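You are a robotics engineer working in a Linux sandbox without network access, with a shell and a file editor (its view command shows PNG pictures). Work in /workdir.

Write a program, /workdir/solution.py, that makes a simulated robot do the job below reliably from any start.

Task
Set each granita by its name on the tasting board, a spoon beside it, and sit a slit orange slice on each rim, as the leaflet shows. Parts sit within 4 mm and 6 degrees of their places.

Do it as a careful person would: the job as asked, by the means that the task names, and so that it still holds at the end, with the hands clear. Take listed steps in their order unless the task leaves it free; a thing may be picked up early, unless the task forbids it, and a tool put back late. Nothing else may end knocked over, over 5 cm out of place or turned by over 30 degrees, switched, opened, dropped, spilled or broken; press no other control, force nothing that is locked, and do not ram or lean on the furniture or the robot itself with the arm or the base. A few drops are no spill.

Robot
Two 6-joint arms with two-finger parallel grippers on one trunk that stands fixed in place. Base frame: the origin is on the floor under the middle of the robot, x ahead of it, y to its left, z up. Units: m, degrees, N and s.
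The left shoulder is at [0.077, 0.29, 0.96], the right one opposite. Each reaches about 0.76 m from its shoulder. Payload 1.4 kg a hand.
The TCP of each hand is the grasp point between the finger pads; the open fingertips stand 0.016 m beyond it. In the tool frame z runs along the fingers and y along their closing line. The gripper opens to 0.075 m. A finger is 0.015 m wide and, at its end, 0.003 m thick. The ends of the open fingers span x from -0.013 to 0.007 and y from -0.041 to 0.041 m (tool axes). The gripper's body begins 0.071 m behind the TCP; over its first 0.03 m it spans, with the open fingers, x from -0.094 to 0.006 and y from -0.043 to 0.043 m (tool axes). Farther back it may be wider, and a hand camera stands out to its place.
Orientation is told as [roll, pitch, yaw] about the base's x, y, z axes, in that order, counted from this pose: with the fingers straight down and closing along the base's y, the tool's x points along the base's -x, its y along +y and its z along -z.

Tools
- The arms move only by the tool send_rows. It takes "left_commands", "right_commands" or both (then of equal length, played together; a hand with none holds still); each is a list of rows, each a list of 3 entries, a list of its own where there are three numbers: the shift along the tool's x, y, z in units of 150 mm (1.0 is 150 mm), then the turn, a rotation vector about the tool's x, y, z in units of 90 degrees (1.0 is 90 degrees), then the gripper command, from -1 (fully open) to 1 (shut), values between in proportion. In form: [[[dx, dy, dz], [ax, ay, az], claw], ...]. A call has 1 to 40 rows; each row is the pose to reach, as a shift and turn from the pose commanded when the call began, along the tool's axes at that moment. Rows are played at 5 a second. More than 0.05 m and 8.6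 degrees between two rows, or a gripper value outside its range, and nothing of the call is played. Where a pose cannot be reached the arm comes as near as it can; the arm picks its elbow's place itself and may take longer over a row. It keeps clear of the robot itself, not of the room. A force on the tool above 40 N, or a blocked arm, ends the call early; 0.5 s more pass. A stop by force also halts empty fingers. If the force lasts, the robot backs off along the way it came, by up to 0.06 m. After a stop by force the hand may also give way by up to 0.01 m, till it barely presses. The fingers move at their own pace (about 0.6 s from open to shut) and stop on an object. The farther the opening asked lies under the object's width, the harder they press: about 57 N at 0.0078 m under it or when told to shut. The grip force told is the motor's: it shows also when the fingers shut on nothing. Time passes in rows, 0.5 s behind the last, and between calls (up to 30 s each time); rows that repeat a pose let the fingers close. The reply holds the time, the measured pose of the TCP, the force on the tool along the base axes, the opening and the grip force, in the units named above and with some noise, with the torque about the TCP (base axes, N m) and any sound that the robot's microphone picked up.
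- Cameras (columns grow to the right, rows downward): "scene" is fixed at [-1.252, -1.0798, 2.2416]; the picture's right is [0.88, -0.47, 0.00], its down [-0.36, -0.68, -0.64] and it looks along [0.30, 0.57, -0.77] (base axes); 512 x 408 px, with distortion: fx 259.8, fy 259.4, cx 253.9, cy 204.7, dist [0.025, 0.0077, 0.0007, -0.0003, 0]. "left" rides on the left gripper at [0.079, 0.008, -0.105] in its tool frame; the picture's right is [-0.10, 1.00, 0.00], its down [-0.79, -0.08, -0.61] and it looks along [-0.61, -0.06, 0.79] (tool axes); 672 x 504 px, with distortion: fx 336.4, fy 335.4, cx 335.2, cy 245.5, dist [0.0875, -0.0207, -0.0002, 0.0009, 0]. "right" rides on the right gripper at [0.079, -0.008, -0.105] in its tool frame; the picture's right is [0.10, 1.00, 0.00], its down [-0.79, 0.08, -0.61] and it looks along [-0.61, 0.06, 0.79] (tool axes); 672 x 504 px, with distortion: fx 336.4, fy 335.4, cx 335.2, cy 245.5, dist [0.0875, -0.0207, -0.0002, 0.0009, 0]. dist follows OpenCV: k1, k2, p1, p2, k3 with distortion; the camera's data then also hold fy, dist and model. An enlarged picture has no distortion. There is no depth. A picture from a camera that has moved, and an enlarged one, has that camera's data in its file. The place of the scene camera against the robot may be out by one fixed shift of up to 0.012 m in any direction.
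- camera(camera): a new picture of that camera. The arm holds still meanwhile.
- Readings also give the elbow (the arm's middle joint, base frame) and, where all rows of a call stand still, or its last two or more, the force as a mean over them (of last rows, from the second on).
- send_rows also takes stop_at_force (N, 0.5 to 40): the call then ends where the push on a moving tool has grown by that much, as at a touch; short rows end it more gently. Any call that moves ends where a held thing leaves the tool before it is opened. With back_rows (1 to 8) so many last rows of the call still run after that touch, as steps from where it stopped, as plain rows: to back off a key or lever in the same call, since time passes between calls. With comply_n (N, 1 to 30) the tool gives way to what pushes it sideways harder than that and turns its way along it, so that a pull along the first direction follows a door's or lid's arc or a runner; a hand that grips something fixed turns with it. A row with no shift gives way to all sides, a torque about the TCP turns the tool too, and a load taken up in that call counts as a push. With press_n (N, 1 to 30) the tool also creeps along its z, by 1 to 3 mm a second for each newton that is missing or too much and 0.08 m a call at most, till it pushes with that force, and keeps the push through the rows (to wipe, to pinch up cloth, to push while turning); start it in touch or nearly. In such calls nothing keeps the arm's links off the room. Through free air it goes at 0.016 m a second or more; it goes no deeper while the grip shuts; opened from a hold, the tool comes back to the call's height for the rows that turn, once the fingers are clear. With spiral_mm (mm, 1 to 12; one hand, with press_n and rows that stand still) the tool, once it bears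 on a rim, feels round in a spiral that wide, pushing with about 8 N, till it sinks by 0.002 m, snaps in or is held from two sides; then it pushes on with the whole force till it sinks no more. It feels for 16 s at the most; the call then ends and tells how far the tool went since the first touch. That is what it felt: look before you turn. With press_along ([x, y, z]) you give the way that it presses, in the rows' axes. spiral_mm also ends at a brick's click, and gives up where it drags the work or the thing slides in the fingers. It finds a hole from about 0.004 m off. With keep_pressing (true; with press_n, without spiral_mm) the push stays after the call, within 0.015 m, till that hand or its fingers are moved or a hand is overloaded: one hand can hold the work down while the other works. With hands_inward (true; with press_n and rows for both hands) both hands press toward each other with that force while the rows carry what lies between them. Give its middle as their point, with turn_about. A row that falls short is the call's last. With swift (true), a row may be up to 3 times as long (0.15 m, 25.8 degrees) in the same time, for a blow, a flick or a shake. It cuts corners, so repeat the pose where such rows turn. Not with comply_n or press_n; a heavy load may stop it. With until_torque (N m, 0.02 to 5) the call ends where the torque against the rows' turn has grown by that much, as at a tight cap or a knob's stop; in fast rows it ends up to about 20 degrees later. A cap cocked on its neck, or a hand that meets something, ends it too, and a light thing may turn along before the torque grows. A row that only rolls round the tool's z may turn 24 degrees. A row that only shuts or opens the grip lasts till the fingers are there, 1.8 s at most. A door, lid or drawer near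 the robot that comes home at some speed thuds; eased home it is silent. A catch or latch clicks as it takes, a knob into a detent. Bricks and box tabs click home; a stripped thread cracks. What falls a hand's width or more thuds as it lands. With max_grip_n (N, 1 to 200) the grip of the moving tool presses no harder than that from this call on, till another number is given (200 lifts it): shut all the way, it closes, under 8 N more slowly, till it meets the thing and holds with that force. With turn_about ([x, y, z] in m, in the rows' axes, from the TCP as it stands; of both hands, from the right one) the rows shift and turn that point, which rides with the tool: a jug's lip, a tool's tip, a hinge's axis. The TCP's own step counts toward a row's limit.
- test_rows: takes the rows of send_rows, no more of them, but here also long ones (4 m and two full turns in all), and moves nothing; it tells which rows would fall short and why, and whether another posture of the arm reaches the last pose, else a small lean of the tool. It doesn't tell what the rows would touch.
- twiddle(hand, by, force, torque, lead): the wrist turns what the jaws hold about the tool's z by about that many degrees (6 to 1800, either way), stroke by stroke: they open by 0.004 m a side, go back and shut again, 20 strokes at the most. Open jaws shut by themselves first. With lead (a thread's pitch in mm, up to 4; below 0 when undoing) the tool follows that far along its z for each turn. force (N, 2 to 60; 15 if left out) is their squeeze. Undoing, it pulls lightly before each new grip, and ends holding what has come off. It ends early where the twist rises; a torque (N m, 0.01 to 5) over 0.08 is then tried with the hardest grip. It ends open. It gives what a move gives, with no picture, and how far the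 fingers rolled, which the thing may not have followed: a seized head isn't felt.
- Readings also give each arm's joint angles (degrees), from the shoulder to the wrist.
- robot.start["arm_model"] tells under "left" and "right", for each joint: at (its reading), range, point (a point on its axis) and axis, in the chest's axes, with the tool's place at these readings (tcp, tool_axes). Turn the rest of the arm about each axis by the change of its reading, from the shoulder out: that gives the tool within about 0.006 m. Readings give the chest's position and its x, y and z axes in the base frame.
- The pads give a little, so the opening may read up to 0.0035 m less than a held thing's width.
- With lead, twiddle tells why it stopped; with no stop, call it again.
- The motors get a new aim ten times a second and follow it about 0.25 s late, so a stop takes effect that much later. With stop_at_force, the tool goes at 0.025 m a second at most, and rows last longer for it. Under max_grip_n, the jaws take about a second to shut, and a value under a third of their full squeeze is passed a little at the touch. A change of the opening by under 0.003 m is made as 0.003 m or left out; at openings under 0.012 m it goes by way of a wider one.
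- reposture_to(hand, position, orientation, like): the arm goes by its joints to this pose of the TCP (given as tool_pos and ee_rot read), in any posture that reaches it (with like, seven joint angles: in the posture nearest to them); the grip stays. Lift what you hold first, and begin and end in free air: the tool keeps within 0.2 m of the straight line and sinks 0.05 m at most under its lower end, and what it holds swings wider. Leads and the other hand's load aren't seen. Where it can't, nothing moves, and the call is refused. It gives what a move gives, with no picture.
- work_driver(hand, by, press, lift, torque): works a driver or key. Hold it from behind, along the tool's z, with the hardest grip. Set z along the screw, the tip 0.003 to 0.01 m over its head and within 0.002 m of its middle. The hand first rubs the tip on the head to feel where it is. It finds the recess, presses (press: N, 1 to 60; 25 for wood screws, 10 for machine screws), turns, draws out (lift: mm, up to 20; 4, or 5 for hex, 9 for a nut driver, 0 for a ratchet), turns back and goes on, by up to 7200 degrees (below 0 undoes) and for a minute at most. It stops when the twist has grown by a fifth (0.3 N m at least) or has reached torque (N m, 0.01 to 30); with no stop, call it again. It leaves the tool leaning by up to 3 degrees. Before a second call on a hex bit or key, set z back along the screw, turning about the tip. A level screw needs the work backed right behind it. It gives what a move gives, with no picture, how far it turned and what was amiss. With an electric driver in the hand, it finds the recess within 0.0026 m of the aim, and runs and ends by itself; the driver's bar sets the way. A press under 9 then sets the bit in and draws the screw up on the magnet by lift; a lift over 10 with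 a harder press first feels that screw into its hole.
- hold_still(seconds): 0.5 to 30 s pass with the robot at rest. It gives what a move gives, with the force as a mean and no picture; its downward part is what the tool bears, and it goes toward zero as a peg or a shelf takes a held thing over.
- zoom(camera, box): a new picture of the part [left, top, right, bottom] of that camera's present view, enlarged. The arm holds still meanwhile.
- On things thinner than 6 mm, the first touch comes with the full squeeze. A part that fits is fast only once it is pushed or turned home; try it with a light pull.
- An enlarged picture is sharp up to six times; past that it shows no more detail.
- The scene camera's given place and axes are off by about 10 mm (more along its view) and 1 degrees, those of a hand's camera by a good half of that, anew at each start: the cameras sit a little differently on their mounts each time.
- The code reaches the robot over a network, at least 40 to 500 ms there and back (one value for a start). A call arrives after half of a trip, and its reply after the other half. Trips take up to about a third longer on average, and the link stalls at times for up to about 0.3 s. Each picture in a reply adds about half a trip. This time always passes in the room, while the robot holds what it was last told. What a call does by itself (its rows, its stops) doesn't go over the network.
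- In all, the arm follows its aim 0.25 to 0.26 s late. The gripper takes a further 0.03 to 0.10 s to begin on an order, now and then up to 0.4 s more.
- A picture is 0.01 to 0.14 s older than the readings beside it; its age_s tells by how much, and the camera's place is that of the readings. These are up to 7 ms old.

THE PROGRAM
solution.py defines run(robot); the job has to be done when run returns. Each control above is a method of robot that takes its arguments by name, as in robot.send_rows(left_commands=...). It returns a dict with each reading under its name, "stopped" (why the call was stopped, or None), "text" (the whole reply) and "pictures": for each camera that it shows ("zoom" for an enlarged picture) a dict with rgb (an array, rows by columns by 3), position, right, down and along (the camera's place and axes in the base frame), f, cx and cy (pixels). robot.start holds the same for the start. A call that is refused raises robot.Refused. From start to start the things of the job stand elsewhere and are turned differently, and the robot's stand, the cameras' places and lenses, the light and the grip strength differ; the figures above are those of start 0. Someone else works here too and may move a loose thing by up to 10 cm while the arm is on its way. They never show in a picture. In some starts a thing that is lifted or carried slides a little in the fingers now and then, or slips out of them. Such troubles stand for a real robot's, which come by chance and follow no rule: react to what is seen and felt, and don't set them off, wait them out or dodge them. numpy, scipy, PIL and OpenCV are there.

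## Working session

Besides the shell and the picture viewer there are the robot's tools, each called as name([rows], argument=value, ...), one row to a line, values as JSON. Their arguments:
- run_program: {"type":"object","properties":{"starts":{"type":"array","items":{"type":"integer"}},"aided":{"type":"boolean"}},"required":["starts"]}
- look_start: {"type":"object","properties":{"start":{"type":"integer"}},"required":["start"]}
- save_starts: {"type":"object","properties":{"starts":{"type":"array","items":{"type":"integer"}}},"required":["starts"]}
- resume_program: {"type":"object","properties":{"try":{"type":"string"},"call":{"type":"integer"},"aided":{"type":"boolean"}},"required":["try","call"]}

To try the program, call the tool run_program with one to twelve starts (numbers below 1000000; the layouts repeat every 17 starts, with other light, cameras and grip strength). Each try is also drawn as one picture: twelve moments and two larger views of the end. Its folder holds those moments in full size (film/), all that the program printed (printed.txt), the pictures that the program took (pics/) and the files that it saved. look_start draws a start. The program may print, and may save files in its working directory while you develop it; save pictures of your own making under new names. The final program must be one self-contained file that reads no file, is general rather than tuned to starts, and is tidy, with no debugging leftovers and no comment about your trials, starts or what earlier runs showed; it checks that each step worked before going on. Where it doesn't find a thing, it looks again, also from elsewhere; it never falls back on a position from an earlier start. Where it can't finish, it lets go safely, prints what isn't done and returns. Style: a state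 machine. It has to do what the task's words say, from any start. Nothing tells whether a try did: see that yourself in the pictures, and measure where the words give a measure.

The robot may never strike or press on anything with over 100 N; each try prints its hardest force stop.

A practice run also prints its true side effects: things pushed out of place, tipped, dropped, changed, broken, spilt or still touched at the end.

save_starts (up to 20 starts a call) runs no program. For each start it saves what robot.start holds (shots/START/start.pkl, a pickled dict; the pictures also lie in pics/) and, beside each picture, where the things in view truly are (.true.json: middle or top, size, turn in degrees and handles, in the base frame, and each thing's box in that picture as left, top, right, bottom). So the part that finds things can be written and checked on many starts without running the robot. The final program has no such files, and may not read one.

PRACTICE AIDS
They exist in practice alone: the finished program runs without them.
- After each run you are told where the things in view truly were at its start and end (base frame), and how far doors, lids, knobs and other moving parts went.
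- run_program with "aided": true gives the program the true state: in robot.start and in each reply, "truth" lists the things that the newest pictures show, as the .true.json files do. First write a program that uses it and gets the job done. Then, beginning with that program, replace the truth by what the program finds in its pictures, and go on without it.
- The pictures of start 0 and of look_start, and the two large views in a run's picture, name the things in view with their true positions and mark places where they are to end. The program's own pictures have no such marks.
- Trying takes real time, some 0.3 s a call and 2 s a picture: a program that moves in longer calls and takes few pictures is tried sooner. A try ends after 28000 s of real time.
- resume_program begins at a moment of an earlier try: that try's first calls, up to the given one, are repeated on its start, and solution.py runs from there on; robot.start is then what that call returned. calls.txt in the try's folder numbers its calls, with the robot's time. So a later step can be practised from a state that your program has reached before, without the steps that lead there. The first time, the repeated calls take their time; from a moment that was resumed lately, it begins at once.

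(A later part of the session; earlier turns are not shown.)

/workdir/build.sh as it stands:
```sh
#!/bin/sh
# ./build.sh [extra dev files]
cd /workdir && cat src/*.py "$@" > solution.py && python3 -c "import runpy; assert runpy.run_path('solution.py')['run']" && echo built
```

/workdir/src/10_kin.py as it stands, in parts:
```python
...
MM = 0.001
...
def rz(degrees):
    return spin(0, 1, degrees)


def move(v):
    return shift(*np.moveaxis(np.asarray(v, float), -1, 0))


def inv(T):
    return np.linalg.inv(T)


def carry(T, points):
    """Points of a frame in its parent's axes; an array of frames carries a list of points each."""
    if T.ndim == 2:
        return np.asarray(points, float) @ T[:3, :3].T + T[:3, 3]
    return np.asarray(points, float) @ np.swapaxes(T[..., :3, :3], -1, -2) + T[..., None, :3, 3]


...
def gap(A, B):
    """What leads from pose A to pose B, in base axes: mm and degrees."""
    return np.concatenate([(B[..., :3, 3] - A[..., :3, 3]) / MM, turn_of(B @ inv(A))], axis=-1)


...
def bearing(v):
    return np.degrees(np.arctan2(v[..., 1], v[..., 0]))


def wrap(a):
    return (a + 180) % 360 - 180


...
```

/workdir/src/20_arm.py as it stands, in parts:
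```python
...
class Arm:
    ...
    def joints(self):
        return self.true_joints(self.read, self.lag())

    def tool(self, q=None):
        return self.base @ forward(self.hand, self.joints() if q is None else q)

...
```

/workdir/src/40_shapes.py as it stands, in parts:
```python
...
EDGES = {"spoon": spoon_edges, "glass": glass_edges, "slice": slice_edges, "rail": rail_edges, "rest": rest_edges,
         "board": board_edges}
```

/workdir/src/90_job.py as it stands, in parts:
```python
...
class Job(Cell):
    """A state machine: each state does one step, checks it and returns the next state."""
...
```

```bash
cd /workdir && cat > dev/log.py <<'E'


import pickle,sys,time
np.set_printoptions(precision=1,suppress=True,linewidth=170)
LOG=dict(views=[],moves=[],truth={},calls=0,fits=[]); OUT=open('log.txt','w')
def say(*a): print(*a,file=OUT,flush=True)
CAL='offset gain droop wind_up base mount'.split()
def patch(owner,name):
    def deco(f):
        old=owner[name] if isinstance(owner,dict) else getattr(owner,name)
        new=functools.wraps(old)(lambda *a,**k:f(old,*a,**k))
        owner.__setitem__(name,new) if isinstance(owner,dict) else setattr(owner,name,new)
    return deco
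@patch(View,'__init__')
def _(old,s,arm,p):
    old(s,arm,p); s.n=len(LOG['views']); LOG['views'].append(dict(hand=arm.hand,p=dict(p,rgb=cv2.imencode('.png',p['rgb'])[1].ravel()),read=arm.read.copy(),aim=arm.aim.copy(),width=arm.width,tag=LOG.get('tag'),truth=dict(LOG['truth']),call=LOG['calls']))
@patch(Arm,'follow')
def _(old,s,path,learn=0.,urge=0.):
    b=s.joints(); r=old(s,path,learn,urge); LOG['moves'].append(dict(tag=LOG.get('tag'),hand=s.hand,before=b,goal=np.array(path[-1]),n=len(path),after=s.joints(),aim=s.aim.copy(),read=s.read.copy(),sag=s.sag.copy(),friction=s.friction.copy(),way=s.way.copy(),weight=s.weight,learn=learn,call=LOG['calls'])); return r
@patch(Arm,'settle')
def _(old,s,goal,*a,**k):
    P=k.get('point',np.eye(4)); A=k.get('axes',np.eye(4))[:3,:3]; n=LOG['calls']; e=gap(goal,s.tool()@P); r=old(s,goal,*a,**k); f=gap(goal,s.tool()@P)
    say('      ~',sys._getframe(3).f_code.co_name,e[:3]@A,'>',f[:3]@A,f[3:],LOG['calls']-n); return r
@patch(Arm,'grip')
def _(old,s,*a): old(s,*a); say('   grip w%.1f f%.1f'%(s.width/MM,s.squeeze))
NAME=dict(spoon='tasting spoon',glass='granita',slice='slit',rail='garnish rail',rest='spoon rest')
def truth(n): return [t for t in LOG['truth'].values() if n in t['name']]
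def rel(kind,P):
    B=JOB.board.pose; L=inv(B)@P; c=carry(L,[0,0,dict(spoon=.004,glass=.053,rail=.017,rest=.007).get(kind,0)])/MM
    s='%s yaw%.1f tilt%.1f'%(c,bearing(L[:3,0]),np.degrees(np.arccos(L[2,2])))+(' roll%.1f'%np.degrees(np.arcsin(L[2,0])))*(kind=='slice')
    if truth('tasting board') and kind in NAME:
        b=truth('tasting board')[0]; I=inv(move(b['centre'][:2]+[.768])@rz(b['yaw']))
        for t in sorted(truth(NAME[kind]),key=lambda t:np.linalg.norm(carry(I,t['centre'])/MM-c))[:1]: s+=' | true %s y%d t%d'%(carry(I,t['centre'])/MM,wrap(t['yaw']-b['yaw']+180*(kind=='spoon')),t['tilt'])
    return s
@patch(globals(),'locate')
def _(old,shape,guess,views,spread,*a,**k):
    P,f=old(shape,guess,views,spread,*a,**k); who=sys._getframe(2).f_code.co_name
    if who not in('discover','weigh_slice'):
        kind=([n for n in EDGES if EDGES[n] is shape]+['slice'])[0]; LOG['fits'].append(dict(who=who,kind=kind,guess=guess,pose=P,views=[v.n for v in views],spread=spread,match=f.match,free=[np.packbits(v.free) for v in views]))
        say('  ',who,kind,[v.n for v in views],'m%.2f s%.2f'%(f.match,f.seen),f.x[:6],rel(kind,P) if kind!='board' else '')
    return P,f
@patch(Cell,'admit')
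def _(old,s,finds,count):
    for sc,t in finds[:count+2]: say('    find',t.kind,t.flavour or '','%.2f'%sc,rel(t.kind,t.pose))
    old(s,finds,count)
for _n in 'survey take_stock choose pick transfer put check review recover finish'.split():
    @patch(Job,_n)
    def _(old,s,n=_n):
        LOG['tag']=n+' '+(s.thing.kind if s.thing else ''); t=time.process_time()
        say(f"[{LOG['calls']}]",LOG['tag'],*([s.names.get(s.place,'berth'),s.arm.hand] if n=='pick' else []))
        try: return old(s)
        except Exception as e: say('!!!',repr(e)); raise
        finally:
            if n=='check': say('   ==>',s.names.get(s.place,'berth'),'DONE' if s.place in s.done else 'not done')
            if n=='take_stock': say('    known',dict(collections.Counter(t.kind for t in s.things)),'cpu%.0f'%(time.process_time()-t))
class Spy:
    def __init__(s,r): s.r=r; s.start=r.start; s.Refused=r.Refused; s.note(r.start)
    def note(s,r):
        LOG['last']=r; new=r.get('truth') or []
        for t in new:
            one=not any(n in t['name'] for n in('tasting spoon','slice'))
            for k in [k for k,o in LOG['truth'].items() if o['name']==t['name'] and (one or np.linalg.norm(np.subtract(o['centre'],t['centre']))<.012)]:
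                if 'granita' not in t['name'] and one and np.linalg.norm(np.subtract(LOG['truth'][k]['centre'],t['centre']))>.002: say('   MOVED',t['name'],np.subtract(t['centre'],LOG['truth'][k]['centre'])/MM)
                del LOG['truth'][k]
        for t in new: LOG['truth'][(t['name'],*t['centre'])]=t
        for l in r.get('text','').split('\n'):
            if 'sound' in l.lower(): say('   SOUND',l[:150])
        return r
    def __getattr__(s,n):
        def f(**k): LOG['calls']+=1; return s.note(getattr(s.r,n)(**k))
        return f
def run(robot):
    global JOB
    robot=Spy(robot); JOB=c=Job(robot)
    try: c.run()
    finally: pickle.dump(dict(views=LOG['views'],moves=LOG['moves'],fits=LOG['fits'],start=robot.start,board=c.board and c.board.pose,cal={a.hand:{k:getattr(a,k) for k in CAL} for a in c.arms}),open('log.pkl','wb'))
E
./build.sh dev/log.py; python3 dev/fake.py 1 2 3 4 5 6 7 8 > a.txt 2>&1 & python3 dev/fake.py 9 10 11 12 13 14 15 16 > b.txt 2>&1; wait; cat a.txt b.txt | cut -c1-260 | uniq -c; df -h . | tail -1
```

```text
built
     17 Setback: the right arm has no free way
      1 Not done: the passion fruit glass, the passion fruit slice, the raspberry slice, the mint glass, the mint slice, the coffee slice
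      1 1 noview sp0l sp1r sp2r sp3r glbr glbr gl1l glbr glbr glbr gl3l glbr glbr glbr glbr glbr glbr glbr glbr glbr glbr glbr glbr calls 602 rows 5003 pics 211 178s
      1 The tasting board is set.
      1 2 sp0r sp1r sp2r sp3r gl0r gl2r gl1l gl3r gl1l sl0l slbr sl1r sl2r sl3r calls 480 rows 4190 pics 140 47s
      1 The tasting board is set.
      1 3 sp0l sp1r sp2r spbr sp3r gl0r gl2r gl3r gl1l slbr slbr sl1r sl0l sl3r sl2r calls 520 rows 4600 pics 147 42s
      1 The tasting board is set.
      1 4 sp0l sp1r sp2r sp3r gl0r gl2r gl3r gl1l slbr slbr sl0l sl1r sl3r sl2r calls 469 rows 4143 pics 140 43s
      1 The tasting board is set.
      1 5 sp0r sp1r sp2r sp3r gl0r gl2r gl3r gl1l sl3r sl0l sl1l sl2r calls 414 rows 3640 pics 126 36s
      1 The tasting board is set.
      1 6 sp2r sp0l sp1r sp3r gl0r gl2r gl3r gl1l sl0l sl1l sl3r sl2r calls 418 rows 3720 pics 126 40s
      1 The tasting board is set.
      1 7 sp2r sp0l sp1r sp3r gl0r gl2r gl1l gl3r gl1l sl1l sl2l sl0l sl3r calls 440 rows 3902 pics 133 37s
      1 The tasting board is set.
      1 8 sp0l sp1r sp2r sp3r gl0r gl2r gl3r gl1l sl0l sl2r sl3r sl1l calls 419 rows 3620 pics 126 33s
      1 Not done: the passion fruit spoon, the passion fruit glass, the passion fruit slice, the raspberry glass, the raspberry slice, the mint glass, the mint slice, the coffee glass, the coffee slice
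      1 9 sp3r sp1r sp2r calls 193 rows 1996 pics 103 21s
      1 The tasting board is set.
      1 10 sp2r sp0l sp1l sp3r gl2r gl0l gl2l gl1l gl3r gl2r sl0l sl2l sl1l slbr sl3r calls 514 rows 4596 pics 147 42s
      1 Not done: the passion fruit spoon, the passion fruit glass, the passion fruit slice, the raspberry spoon, the raspberry glass, the raspberry slice, the mint glass, the mint slice, the coffee glass, the coffee slice
      1 11 sp2r sp3r calls 168 rows 1789 pics 96 19s
      1 Not done: the passion fruit glass, the passion fruit slice, the raspberry spoon, the raspberry glass, the raspberry slice, the mint glass, the mint slice, the coffee glass, the coffee slice
      1 12 sp0l sp2r sp3r calls 191 rows 1993 pics 103 23s
      1 The tasting board is set.
      1 13 sp0l sp1r sp2r sp3r gl0r gl1l gl2r gl3r sl0l sl3r sl2l sl1l calls 408 rows 3659 pics 126 42s
      1 The tasting board is set.
      1 14 sp0r sp2r sp1r sp3r gl0r gl2r gl3r gl1l sl0l slbr sl1r sl2r sl3r calls 450 rows 3915 pics 133 46s
      1 The tasting board is set.
      1 15 sp0l sp1l sp2r sp3r gl2r gl3r gl0l gl1l gl2r slbl slbl sl3r sl0l sl1l slbr sl2r calls 554 rows 4985 pics 154 48s
      1 The tasting board is set.
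      1 16 sp0l sp1r sp2r sp3r gl0r gl2r gl3r gl1l sl3r sl0l sl1l sl2l calls 413 rows 3658 pics 126 37s
/dev/vda        252G  3.0G   79G   4% /
```

run_program(starts=[17], aided=true)

```text
start 17: the program ran to its end; ended at 7482 s after 3318 calls; force stops 0; side effects: flight slice1 broken; flight slice4 broken; picture: runs/014_start17/film.png
truly, at the start (base frame, m): tasting board middle [0.637, -0.107, 0.759], turned -90.0 degrees; tasting spoon middle [0.468, -0.172, 0.768], turned 174.0 degrees; passion fruit granita middle [0.484, -0.437, 0.803], turned -123.0 degrees; slit orange slice middle [0.486, 0.105, 0.781], turned 74.0 degrees; tasting spoon middle [0.464, -0.212, 0.768], turned 174.0 degrees; raspberry granita middle [0.629, 0.365, 0.803], turned 86.0 degrees; slit orange slice middle [0.477, 0.07, 0.781], turned 74.0 degrees; tasting spoon middle [0.46, -0.251, 0.768], turned 174.0 degrees; mint granita middle [0.725, -0.45, 0.803], turned -148.0 degrees; slit orange slice middle [0.467, 0.036, 0.781], turned 74.0 degrees; tasting spoon middle [0.456, -0.291, 0.768], turned 174.0 degrees; coffee granita middle [0.602, 0.201, 0.803], turned -167.0 degrees; slit orange slice middle [0.457, 0.001, 0.781], turned 74.0 degrees; garnish rail middle [0.472, 0.054, 0.767], turned -106.0 degrees; spoon rest middle [0.462, -0.231, 0.757], turned -96.0 degrees; orange slice middle [0.47, -0.732, 0.767], turned -90.0 degrees
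truly, at the end (base frame, m): tasting board middle [0.638, -0.108, 0.759], turned -90.0 degrees; tasting spoon middle [0.636, 0.035, 0.768], turned -180.0 degrees; passion fruit granita middle [0.653, 0.091, 0.817], turned -86.0 degrees; slit orange slice middle [0.519, 0.091, 0.781], turned -48.0 degrees; tasting spoon middle [0.639, -0.198, 0.768], turned -179.0 degrees; raspberry granita middle [0.654, -0.025, 0.817], turned 71.0 degrees; slit orange slice middle [0.509, 0.058, 0.781], turned 158.0 degrees; tasting spoon middle [0.641, -0.314, 0.768], turned -179.0 degrees; mint granita middle [0.656, -0.142, 0.817], turned -106.0 degrees; slit orange slice middle [0.496, 0.021, 0.781], turned -18.0 degrees; tasting spoon middle [0.637, -0.082, 0.768], turned -180.0 degrees; coffee granita middle [0.656, -0.257, 0.817], turned 106.0 degrees; slit orange slice middle [0.487, -0.007, 0.781], turned 166.0 degrees; label middle [0.53, 0.575, 0.826], turned -90.0 degrees; spoon rest middle [0.462, -0.231, 0.757], turned -96.0 degrees
truly, parts that move: gift box right inner wall turns from 90 (shut) to 0 (open) degrees: -0 at the start, -0 to -0 on the way, -0 at the end; gift box right outer wall turns from 90 (shut) to 0 (open) degrees: -0 at the start, -0 to -0 on the way, -0 at the end; gift box right front ear turns from 90 (shut) to 0 (open) degrees: -0 at the start, -0 to -0 on the way, -0 at the end
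Setback: the way is beyond the left arm's reach
Setback: a spoon cannot be set down the way it is held
Setback: a glass is not seen in the fingers
Setback: a glass is not seen in the fingers
Setback: a glass is not seen in the fingers
Setback: a glass is not seen in the fingers
Setback: a glass is not seen in the fingers
Setback: a glass is not seen in the fingers
Setback: the right arm was stopped: stopped in row 10 (right hand): the arm was blocked; the commanded pose is now the measured one
Setback: a glass is not seen in the fingers
Setback: a glass is not seen in the fingers
Setback: the left arm was stopped: stopped in row 4 (left hand): the held thing left the tool; the commanded pose is now the measured one
Setback: the left arm has no free way
Setback: the left arm was stopped: stopped in row 4 (left hand): the held thing left the tool; the commanded pose is now the measured one
Setback: the right arm was stopped: stopped in row 4 (right hand): the held thing left the tool; the commanded pose is now the measured one
Setback: a slice is not where it was seen
Setback: a slice is not where it was seen
Setback: a slice is not where it was seen
Setback: a slice is not where it was seen
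Setback: a slice is not seen in the fingers
Setback: a slice is not where it was seen
Setback: the fingers missed a slice
Setback: a slice is not where it was seen
Setback: a slice is not where it was seen
Setback: the fingers missed a slice
Setback: a slice is not where it was seen
Setback: a slice is not where it was seen
Setback: a slice is not where it was seen
Setback: a slice is not where it was seen
Setback: a slice is not where it was seen
Setback: a slice is not seen in the fingers
Setback: a slice is not where it was seen
Setback: a slice is not where it was seen
Setback: a slice is not where it was seen
Setback: a slice is not where it was seen
Setback: the fingers missed a slice
Setback: a slice is not where it was seen
Setback: a slice is not where it was seen
Setback: the fingers missed a slice
Setback: a slice is not where it was seen
Not done: the passion fruit slice, the raspberry slice, the mint slice, the coffee slice
```

```bash
cd /workdir; ls -la runs/014_start17; grep -v '~' runs/014_start17/log.txt | head -120 | cut -c1-190
```

```text
total 413544
drwxr-xr-x  4 agent agent      4096 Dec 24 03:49 .
drwxr-xr-x 35 agent agent      4096 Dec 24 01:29 ..
-rw-r--r--  1 agent agent     74516 Jan  1  1970 calls.txt
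drwxr-xr-x  2 agent agent      4096 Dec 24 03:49 film
-rw-r--r--  1 agent agent   1248216 Jan  1  1970 film.png
-rw-r--r--  1 agent agent 421818733 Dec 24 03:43 log.pkl
-rw-r--r--  1 agent agent    122915 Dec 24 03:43 log.txt
drwxr-xr-x  2 agent agent     69632 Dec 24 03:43 pics
-rw-r--r--  1 agent agent      2160 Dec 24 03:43 printed.txt
-rw-r--r--  1 agent agent     91656 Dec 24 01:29 solution.py
[0] survey 
[58] take_stock 
    find glass passion fruit 0.58 [ 329.4 -154.9   34.8] yaw89.8 tilt0.6 | true [ 330. -153.   35.] y-33 t0
    find glass raspberry 0.51 [-475.6   -1.1   33. ] yaw89.8 tilt0.5 | true [-472.   -8.   35.] y176 t0
    find glass coffee 0.50 [-309.7  -32.4   35.1] yaw89.8 tilt0.4 | true [-308.  -35.   35.] y-77 t0
    find glass mint 0.47 [341.9  85.3  34.3] yaw89.8 tilt0.5 | true [343.  88.  35.] y-58 t0
    find glass  0.22 [559.6 -61.4  46.8] yaw89.8 tilt2.6 | true [ 330. -153.   35.] y-33 t0
    find glass  0.17 [ 550.6 -180.9   46.6] yaw89.8 tilt1.8 | true [ 330. -153.   35.] y-33 t0
    find rail  0.59 [695.8 -35.1  -3.8] yaw-179.8 tilt0.6 | true [-161. -165.   -1.] y-16 t0
    find rail  0.56 [-163.6 -164.3    1. ] yaw163.7 tilt0.0 | true [-161. -165.   -1.] y-16 t0
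    find rail  0.55 [710.3  -9.   -0.7] yaw89.9 tilt0.3 | true [-161. -165.   -1.] y-16 t0
    find rest  0.59 [ 123.  -177.2  -10.1] yaw-6.5 tilt0.3 | true [ 124. -175.  -11.] y-6 t0
    find rest  0.59 [708.6  29.9  -9.8] yaw179.3 tilt0.6 | true [ 124. -175.  -11.] y-6 t0
    find rest  0.55 [727.3   3.1  -8.1] yaw89.8 tilt0.4 | true [ 124. -175.  -11.] y-6 t0
    find spoon  0.62 [ 103.7 -173.9    1.3] yaw83.5 tilt1.0 | true [ 105. -173.    0.] y84 t2
    find spoon  0.62 [ 182.6 -182.8    0.9] yaw83.4 tilt1.3 | true [ 184. -181.    0.] y84 t2
    find spoon  0.62 [ 142.8 -178.3    1. ] yaw83.5 tilt0.9 | true [ 144. -177.    0.] y84 t2
    find spoon  0.60 [  63.2 -169.7    1.9] yaw83.4 tilt1.5 | true [  65. -169.    0.] y84 t2
    find spoon  0.43 [346.  343.4  -4.3] yaw-169.3 tilt4.6 | true [ 184. -181.    0.] y84 t2
    find spoon  0.39 [654.3 -49.7  -6.2] yaw48.2 tilt1.8 | true [ 184. -181.    0.] y84 t2
    find slice  0.75 [-213.8 -148.2   10.7] yaw73.5 tilt86.6 roll-0.7 | true [-212. -151.   13.] y164 t90
    find slice  0.72 [-109.8 -178.3   11.8] yaw-105.7 tilt90.1 roll-0.0 | true [-108. -180.   13.] y164 t90
    find slice  0.72 [-144.4 -168.7   11.7] yaw-106.0 tilt91.2 roll-0.1 | true [-143. -170.   13.] y164 t90
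    find slice  0.70 [-179.3 -158.6   11.3] yaw-106.0 tilt92.2 roll-0.1 | true [-177. -160.   13.] y164 t90
    find slice  0.34 [ 547.1 -169.2   30.2] yaw-164.4 tilt22.9 roll21.2 | true [-108. -180.   13.] y164 t90
    find slice  0.29 [ 479.  -179.3   62.3] yaw-163.6 tilt23.8 roll23.1 | true [-108. -180.   13.] y164 t90
    known {'glass': 4, 'rail': 1, 'rest': 1, 'spoon': 4, 'slice': 4} cpu28
[86] choose 
   inspect spoon [36, 37] m0.81 s1.00 [-0.6  0.5  0.2 -1.7 -0.2  0.1] [ 181.9 -183.3    1.1] yaw83.5 tilt1.4 | true [ 184. -181.    0.] y84 t2
[92] pick spoon the raspberry spoon right
   pick spoon [38] m0.83 s0.95 [-0.6 -0.5  0.2  0.1  0.1  0. ] [ 182.4 -183.9    1.3] yaw83.6 tilt1.2 | true [ 184. -181.    0.] y84 t2
   grip w4.1 f24.7
   look_in_hand spoon [39] m0.89 s0.38 [-1.1 -0.3  0.2  0.6  0.3  0.1] [ 182.6 -184.4   22. ] yaw83.7 tilt0.8 | true [ 184. -181.   21.] y84 t2
[107] transfer spoon
[108] put spoon
   look_in_hand spoon [40] m0.88 s0.28 [ 1.  -0.1 -0.  -0.5 -0.6 -0.1] [-25.1   0.3  12.5] yaw89.7 tilt0.7 | true [-26.   0.  11.] y90 t1
   put board [40] m0.85 s0.53 [ 0.5  0.  -0.3 -0.1 -0.  -0.1] 
   inspect spoon [41, 42] m0.87 s1.00 [ 3.4  1.5  1.7  1.1 -0.8 -0.2] [-27.4   3.3   1.7] yaw89.8 tilt1.3 | true [-27.   3.   0.] y90 t2
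[133] check spoon
   ==> the raspberry spoon not done
[133] choose spoon
   inspect spoon [43, 44] m0.85 s1.00 [-0.6  1.4  0.3  0.4 -0.2  0.1] [ 102.3 -174.4    1.6] yaw83.6 tilt1.1 | true [ 105. -173.    0.] y84 t2
[137] pick spoon the mint spoon right
   pick spoon [45] m0.86 s0.92 [-0.3 -1.   0.   0.   0.1 -0. ] [ 103.3 -174.8    1.6] yaw83.6 tilt1.0 | true [ 105. -173.    0.] y84 t2
   grip w4.1 f24.1
   look_in_hand spoon [46] m0.92 s0.36 [ 0.4  0.3  0.6 -1.2  0.4  0.5] [ 103.5 -173.7   23.1] yaw84.0 tilt1.4 | true [ 104. -171.   21.] y85 t2
[151] transfer spoon
[152] put spoon
   look_in_hand spoon [47] m0.88 s0.31 [ 0.6 -0.  -0.6 -0.5 -0.1  0.1] [90.4  0.6 13.5] yaw89.9 tilt0.7 | true [91.  2. 12.] y90 t2
   put board [47] m0.74 s0.51 [-0.4  0.4  0.  -0.   0.1  0. ] 
   inspect spoon [48, 49] m0.86 s1.00 [ 3.4  1.2  1.8  0.4 -0.7  0.2] [88.8  3.4  1.8] yaw90.2 tilt0.8 | true [89.  4.  0.] y91 t2
[175] check spoon
   ==> the mint spoon not done
[175] choose spoon
   inspect spoon [50, 51] m0.85 s1.00 [-0.3  0.3 -0.  -0.1  0.2 -0. ] [88.5  3.1  1.8] yaw90.2 tilt0.6 | true [89.  4.  0.] y91 t2
[181] pick spoon the mint spoon right
   pick spoon [52] m0.84 s0.89 [-0.1  0.4  0.8  0.   0.   0.1] [88.1  3.   2.6] yaw90.2 tilt0.6 | true [89.  4.  0.] y91 t2
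   grip w5.9 f24.2
   look_in_hand spoon [53] m0.89 s0.54 [ 2.5 -0.2 -4.8 -0.8  1.4  0.6] [88.1  6.1 19.7] yaw90.9 tilt0.7 | true [89.  9. 17.] y91 t3
[201] transfer spoon
[202] put spoon
   look_in_hand spoon [54] m0.88 s0.50 [ 1.5 -0.2 -1.4 -0.6  0.3 -0.4] [90.  1. 11.] yaw89.8 tilt0.8 | true [91.  3.  9.] y90 t2
   put board [54] m0.73 s0.49 [-0.8  0.3  0.6 -0.   0.   0.1] 
   inspect spoon [55, 56] m0.85 s1.00 [ 3.3  1.   1.7  0.5 -0.6 -0.2] [89.1  3.2  1.7] yaw89.8 tilt0.8 | true [89.  4.  0.] y90 t2
[224] check spoon
   ==> the mint spoon not done
[224] choose spoon
   inspect spoon [57, 58] m0.86 s1.00 [-0.5  0.2 -0.4 -0.1  0.1  0. ] [-27.7   2.8   1.2] yaw89.8 tilt1.2 | true [-27.   3.   0.] y90 t2
[230] pick spoon the raspberry spoon right
   pick spoon [59] m0.86 s0.91 [-0.4  0.4 -0.1 -0.   0.   0.1] [-28.1   2.4   1.2] yaw89.9 tilt1.2 | true [-27.   3.   0.] y90 t2
   grip w4.0 f24.2
   look_in_hand spoon [60] m0.89 s0.41 [ 0.1 -0.3  0.1  0.5  0.1  0.1] [-26.2   0.2  18. ] yaw90.1 tilt1.4 | true [-26.   0.  16.] y91 t1
[247] transfer spoon
[248] put spoon
   look_in_hand spoon [61] m0.85 s0.34 [ 0.2 -0.1 -0.2  0.2  0.1 -0.1] [-25.5  -0.6  14.8] yaw89.9 tilt0.4 | true [-25.   0.  14.] y90 t2
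   put board [61] m0.83 s0.53 [-0.3  0.1 -0.2 -0.1  0.  -0. ] 
   inspect spoon [62, 63] m0.86 s1.00 [ 4.   3.   1.5  1.1 -0.8  0.5] [-28.9   3.9   1.5] yaw90.5 tilt1.3 | true [-28.   4.   0.] y91 t2
[281] check spoon
   ==> the raspberry spoon not done
[281] choose spoon
   inspect spoon [64, 65] m0.83 s1.00 [-0.4  0.4  0.4  0.2 -0.2  0.1] [ 142.4 -178.8    1.4] yaw83.6 tilt1.1 | true [ 144. -177.    0.] y84 t2
[285] pick spoon the coffee spoon right
   pick spoon [66] m0.85 s0.93 [-0.6 -1.1  0.1  0.   0.1 -0.1] [ 143.4 -179.5    1.5] yaw83.6 tilt1.0 | true [ 144. -177.    0.] y84 t2
   grip w4.1 f24.7
   look_in_hand spoon [67] m0.92 s0.35 [-0.6  0.1  0.3 -0.5  0.1  0.1] [ 144.  -180.9   20.8] yaw83.6 tilt1.0 | true [ 145. -178.   19.] y84 t2
[298] transfer spoon
[299] put spoon
   look_in_hand spoon [68] m0.93 s0.31 [ 0.  -0.2 -0.   0.2 -0.2 -0. ] [205.6   0.5  15.1] yaw90.1 tilt0.2 | true [206.   3.  13.] y91 t1
   put board [68] m0.78 s0.36 [-0.8  0.   0.2 -0.1 -0.   0.1] 
   inspect spoon [69, 70] m0.81 s1.00 [ 2.4  0.3  1.4  0.4 -0.8  0.2] [205.7   2.3   1.4] yaw90.2 tilt0.9 | true [206.   4.   0.] y91 t2
[320] check spoon
   ==> the coffee spoon DONE
[320] choose spoon
   inspect spoon [71, 72] m0.85 s1.00 [-0.4 -2.  -0.1 -2.5 -0.1  0.1] [  65.  -170.3    1.7] yaw83.5 tilt1.5 | true [  65. -169.    0.] y84 t2
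[326] pick spoon the passion fruit spoon left
   pick spoon [73] m0.82 s1.00 [-1.1  0.3 -0.2  0.1 -0.   0. ] [  64.6 -171.4    1.5] yaw83.5 tilt1.4 | true [  65. -169.    0.] y84 t2
   grip w4.0 f24.3
   look_in_hand spoon [74] m0.92 s0.36 [-0.5 -0.2  0.8  1.  -0.6  0.5] [  64.1 -171.    24.1] yaw84.1 tilt1.5 | true [  65. -169.   22.] y84 t2
[342] transfer spoon
[343] put spoon
   look_in_hand spoon [75] m0.81 s0.26 [ 0.1  0.1  0.3 -0.5 -0.4  0.3] [-142.5   -0.7   13.7] yaw90.3 tilt0.6 | true [-142.   -1.   12.] y90 t0
   put board [75] m0.78 s0.42 [-0.5  0.4 -0.8 -0.   0.1  0.2] 
   inspect spoon [76, 77] m0.85 s1.00 [ 5.3  0.   1.1 -1.2 -0.9 -0.1] [-142.1    5.2    1.1] yaw89.9 tilt1.5 | true [-141.    3.    0.] y90 t2
[371] check spoon
   ==> the passion fruit spoon not done
[371] choose spoon
   inspect spoon [78, 79] m0.84 s1.00 [-0.2 -0.2  0.2  0.5  0.1 -0.1] [-141.9    5.     1.3] yaw89.8 tilt1.1 | true [-141.    3.    0.] y90 t2
[377] pick spoon the passion fruit spoon left
   pick spoon [80] m0.82 s0.97 [-1.1 -0.2 -0.5  0.1 -0.  -0. ] [-141.7    3.9    0.8] yaw89.8 tilt1.1 | true [-141.    3.    0.] y90 t2
   grip w3.8 f24.0
   look_in_hand spoon [81] m0.89 s0.39 [-1.6  0.1 -0.2  0.2  0.4  0.3] [-140.8    2.6   20.2] yaw89.8 tilt1.1 | true [-140.    2.   19.] y90 t1
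[391] transfer spoon
[392] put spoon
   look_in_hand spoon [82] m0.79 s0.33 [-0.8 -0.2  0.1  0.3  0.2 -0.4] [-142.3   -0.9   12.7] yaw89.7 tilt0.6 | true [-142.    0.   12.] y90 t1
   put board [82] m0.79 s0.41 [-0.3  0.6 -0.9 -0.   0.1  0.2] 
   inspect spoon [83, 84] m0.85 s1.00 [ 4.6  0.3  1.2 -1.  -0.8  0.5] [-142.3    4.5    1.2] yaw90.5 tilt1.3 | true [-141.    3.    0.] y91 t2
[416] check spoon
   ==> the passion fruit spoon not done
[416] choose spoon
   inspect spoon [85, 86] m0.85 s1.00 [-0.  -0.4 -0.2  0.3 -0.  -0.1] [-141.9    4.5    1.1] yaw90.5 tilt1.1 | true [-141.    3.    0.] y91 t2
```

```bash
cd /workdir; for r in runs/005* runs/008* runs/01[134]*; do echo $r $(stat -c %y $r/solution.py | cut -c12-19) $(stat -c %y $r/printed.txt | cut -c12-19) $(stat -c %y $r/film | cut -c12-19) calls $(wc -l < $r/calls.txt) pics $(ls $r/pics/*.png | wc -l) $(tail -1 $r/calls.txt); done; cut -d' ' -f2- runs/014_start17/calls.txt | awk '{print $1,$3}' | head -3; grep -c zoom runs/014_start17/calls.txt;  grep -c camera runs/014_start17/calls.txt; ls -l --time-style=full-iso runs/014_start17/pics | sed -n '300,312p'; du -sh runs/014_start17/pics
```

```text
runs/005_start0 23:56:01 23:56:01 23:58:38 calls 120 pics 47 120 109.8 s reposture_to
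runs/005_start14 23:56:05 23:56:05 23:58:27 calls 112 pics 39 112 104.4 s reposture_to
runs/005_start7 23:56:02 23:56:03 23:58:30 calls 112 pics 39 112 113.4 s reposture_to
runs/008_start1 00:11:08 00:11:09 00:15:54 calls 128 pics 49 128 194.2 s send_rows
runs/008_start10 00:12:07 00:15:28 00:15:39 calls 87 pics 43 87 122.5 s send_rows
runs/008_start11 00:11:07 00:11:08 00:16:08 calls 147 pics 49 147 219.4 s send_rows
runs/008_start12 00:11:08 00:11:09 00:16:11 calls 160 pics 49 160 226.4 s send_rows
runs/008_start14 00:11:34 00:11:35 00:16:04 calls 134 pics 48 134 194.9 s send_rows
runs/008_start15 00:11:34 00:11:35 00:16:08 calls 136 pics 49 136 201.1 s send_rows
runs/008_start2 00:12:02 00:12:03 00:16:13 calls 132 pics 49 132 178.9 s send_rows
runs/008_start3 00:11:37 00:11:38 00:16:47 calls 173 pics 48 173 251.9 s send_rows
runs/008_start5 00:11:07 00:11:07 00:15:35 calls 113 pics 48 113 172.8 s send_rows
runs/008_start6 00:11:34 00:11:34 00:15:55 calls 136 pics 49 136 180.4 s send_rows
runs/008_start7 00:12:02 00:12:03 00:17:02 calls 164 pics 49 164 250.1 s send_rows
runs/008_start9 00:12:04 00:12:05 00:16:45 calls 150 pics 49 150 211.6 s send_rows
runs/011_start0 00:34:51 00:41:45 00:42:08 calls 185 pics 64 185 325.0 s zoom
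runs/013_start18 00:50:31 00:58:52 00:59:18 calls 124 pics 55 124 276.4 s zoom
runs/014_start17 01:29:47 03:43:55 03:49:21 calls 3318 pics 899 3318 7481.3 s send_rows
1.5 reposture_to
2.8 reposture_to
6.0 send_rows
384
512
-rw-r--r-- 1 agent agent    275 1970-01-01 00:00:00.000000000 +0000 1511_left.json
-rw-r--r-- 1 agent agent 472711 1970-01-01 00:00:00.000000000 +0000 1511_left.png
-rw-r--r-- 1 agent agent    276 1970-01-01 00:00:00.000000000 +0000 1513_left.json
-rw-r--r-- 1 agent agent 460801 1970-01-01 00:00:00.000000000 +0000 1513_left.png
-rw-r--r-- 1 agent agent    280 1970-01-01 00:00:00.000000000 +0000 1516_left.json
-rw-r--r-- 1 agent agent 481724 1970-01-01 00:00:00.000000000 +0000 1516_left.png
-rw-r--r-- 1 agent agent    280 1970-01-01 00:00:00.000000000 +0000 1518_left.json
-rw-r--r-- 1 agent agent 458252 1970-01-01 00:00:00.000000000 +0000 1518_left.png
-rw-r--r-- 1 agent agent    279 1970-01-01 00:00:00.000000000 +0000 1520_left.json
-rw-r--r-- 1 agent agent 428280 1970-01-01 00:00:00.000000000 +0000 1520_left.png
-rw-r--r-- 1 agent agent    278 1970-01-01 00:00:00.000000000 +0000 1522_left.json
-rw-r--r-- 1 agent agent 462987 1970-01-01 00:00:00.000000000 +0000 1522_left.png
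-rw-r--r-- 1 agent agent    276 1970-01-01 00:00:00.000000000 +0000 1524_left.json
378M	runs/014_start17/pics
```

```bash
cd /workdir && grep -nE '==>|!!!|MOVED|SOUND|known' runs/014_start17/log.txt | cut -c1-150 | awk '{$1=$1};1' | sed 's/Setback//; s/the //g' | head -130
```

```text
27: known {'glass': 4, 'rail': 1, 'rest': 1, 'spoon': 4, 'slice': 4} cpu28
49: ==> raspberry spoon not done
71: ==> mint spoon not done
93: ==> mint spoon not done
115: ==> raspberry spoon not done
137: ==> coffee spoon DONE
159: ==> passion fruit spoon not done
181: ==> passion fruit spoon not done
203: ==> passion fruit spoon not done
228: ==> mint spoon not done
250: ==> mint spoon not done
272: ==> raspberry spoon DONE
294: ==> passion fruit spoon not done
316: ==> passion fruit spoon not done
341: ==> passion fruit spoon not done
363: ==> mint spoon DONE
385: ==> passion fruit spoon not done
407: ==> passion fruit spoon not done
429: ==> passion fruit spoon not done
451: ==> passion fruit spoon not done
473: ==> passion fruit spoon not done
495: ==> passion fruit spoon not done
517: ==> passion fruit spoon not done
533:!!! ("way is beyond left arm's reach")
537:!!! ('a spoon cannot be set down way it is held')
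564: known {'spoon': 4, 'glass': 4, 'rail': 1, 'rest': 1, 'slice': 4} cpu45
568: ==> passion fruit spoon DONE
591: ==> passion fruit glass DONE
606:!!! ('a glass is not seen in fingers')
609:!!! ('a glass is not seen in fingers')
631: known {'spoon': 4, 'glass': 4, 'rail': 1, 'rest': 1, 'slice': 4} cpu15
635: ==> mint glass DONE
646:!!! ('a glass is not seen in fingers')
649:!!! ('a glass is not seen in fingers')
670: known {'spoon': 4, 'glass': 4, 'rail': 1, 'rest': 1, 'slice': 4} cpu17
681:!!! ('a glass is not seen in fingers')
684:!!! ('a glass is not seen in fingers')
706: known {'spoon': 4, 'glass': 4, 'rail': 1, 'rest': 1, 'slice': 4} cpu19
729: ==> raspberry glass DONE
738:!!! ('right arm was stopped: stopped in row 10 (right hand): arm was blocked; commanded pose is now measured one')
753: ==> berth not done
768:!!! ('a glass is not seen in fingers')
771:!!! ('a glass is not seen in fingers')
793: known {'spoon': 4, 'glass': 4, 'rail': 1, 'rest': 1, 'slice': 4} cpu18
797: ==> coffee glass DONE
805:!!! ('left arm was stopped: stopped in row 4 (left hand): held thing left tool; commanded pose is now measured one')
809:!!! ('left arm has no free way')
811: MOVED garnish rail [ 3. -1. 0.]
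825: known {'spoon': 4, 'glass': 4, 'rail': 1, 'rest': 1, 'slice': 4} cpu18
833: MOVED garnish rail [ 4. -2. 0.]
834:!!! ('left arm was stopped: stopped in row 4 (left hand): held thing left tool; commanded pose is now measured one')
849: known {'spoon': 4, 'glass': 4, 'rail': 1, 'rest': 1, 'slice': 4} cpu18
853: MOVED garnish rail [ 2. -1. 0.]
858: MOVED garnish rail [2. 0. 0.]
859:!!! ('right arm was stopped: stopped in row 4 (right hand): held thing left tool; commanded pose is now measured one')
874: known {'spoon': 4, 'glass': 4, 'rail': 1, 'rest': 1, 'slice': 4} cpu16
878:!!! ('a slice is not where it was seen')
899: known {'spoon': 4, 'glass': 4, 'rail': 1, 'rest': 1, 'slice': 3} cpu16
903:!!! ('a slice is not where it was seen')
926: known {'spoon': 4, 'glass': 4, 'rail': 1, 'rest': 1, 'slice': 4} cpu16
930:!!! ('a slice is not where it was seen')
943: known {'spoon': 4, 'glass': 4, 'rail': 1, 'rest': 1, 'slice': 4} cpu16
947:!!! ('a slice is not where it was seen')
966: known {'spoon': 4, 'glass': 4, 'rail': 1, 'rest': 1, 'slice': 4} cpu18
973: MOVED garnish rail [ 3. -1. 0.]
976: MOVED garnish rail [-2. 2. 0.]
981:!!! ('a slice is not seen in fingers')
1004: known {'spoon': 4, 'glass': 4, 'rail': 1, 'rest': 1, 'slice': 3} cpu18
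1008:!!! ('a slice is not where it was seen')
1039: known {'spoon': 4, 'glass': 4, 'rail': 1, 'rest': 1, 'slice': 2} cpu20
1045: MOVED garnish rail [ 5. -4. 0.]
1047: MOVED garnish rail [2. 0. 0.]
1050:!!! ('fingers missed a slice')
1073: known {'spoon': 4, 'glass': 4, 'rail': 1, 'rest': 1, 'slice': 4} cpu18
1079:!!! ('a slice is not where it was seen')
1098: known {'spoon': 4, 'glass': 4, 'rail': 1, 'rest': 1, 'slice': 3} cpu18
1102:!!! ('a slice is not where it was seen')
1133: known {'spoon': 4, 'glass': 4, 'rail': 1, 'rest': 1, 'slice': 3} cpu19
1139: MOVED garnish rail [ 8. -3. 0.]
1143:!!! ('fingers missed a slice')
1166: known {'spoon': 4, 'glass': 4, 'rail': 1, 'rest': 1, 'slice': 3} cpu17
1170:!!! ('a slice is not where it was seen')
1194: known {'spoon': 4, 'glass': 4, 'rail': 1, 'rest': 1, 'slice': 3} cpu18
1198:!!! ('a slice is not where it was seen')
1212: known {'spoon': 4, 'glass': 4, 'rail': 1, 'rest': 1, 'slice': 4} cpu17
1216:!!! ('a slice is not where it was seen')
1229: known {'spoon': 4, 'glass': 4, 'rail': 1, 'rest': 1, 'slice': 4} cpu17
1233:!!! ('a slice is not where it was seen')
1246: known {'spoon': 4, 'glass': 4, 'rail': 1, 'rest': 1, 'slice': 4} cpu15
1250:!!! ('a slice is not where it was seen')
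1263: known {'spoon': 4, 'glass': 4, 'rail': 1, 'rest': 1, 'slice': 4} cpu16
1271: MOVED garnish rail [ 2. -1. 0.]
1273: MOVED garnish rail [-4. 4. 0.]
1274: MOVED garnish rail [ 2. -1. 0.]
1279:!!! ('a slice is not seen in fingers')
1303: known {'spoon': 4, 'glass': 4, 'rail': 1, 'rest': 1, 'slice': 3} cpu22
1307:!!! ('a slice is not where it was seen')
1320: known {'spoon': 4, 'glass': 4, 'rail': 1, 'rest': 1, 'slice': 4} cpu16
1324:!!! ('a slice is not where it was seen')
1339: known {'spoon': 4, 'glass': 4, 'rail': 1, 'rest': 1, 'slice': 3} cpu18
1343:!!! ('a slice is not where it was seen')
1366: known {'spoon': 4, 'glass': 4, 'rail': 1, 'rest': 1, 'slice': 3} cpu18
1372:!!! ('a slice is not where it was seen')
1392: known {'spoon': 4, 'glass': 4, 'rail': 1, 'rest': 1, 'slice': 4} cpu18
1401:!!! ('fingers missed a slice')
1420: known {'spoon': 4, 'glass': 4, 'rail': 1, 'rest': 1, 'slice': 3} cpu19
1426:!!! ('a slice is not where it was seen')
1439: known {'spoon': 4, 'glass': 4, 'rail': 1, 'rest': 1, 'slice': 4} cpu13
1443:!!! ('a slice is not where it was seen')
1456: known {'spoon': 4, 'glass': 4, 'rail': 1, 'rest': 1, 'slice': 4} cpu17
1465:!!! ('fingers missed a slice')
1480: known {'spoon': 4, 'glass': 4, 'rail': 1, 'rest': 1, 'slice': 4} cpu14
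1484:!!! ('a slice is not where it was seen')
```

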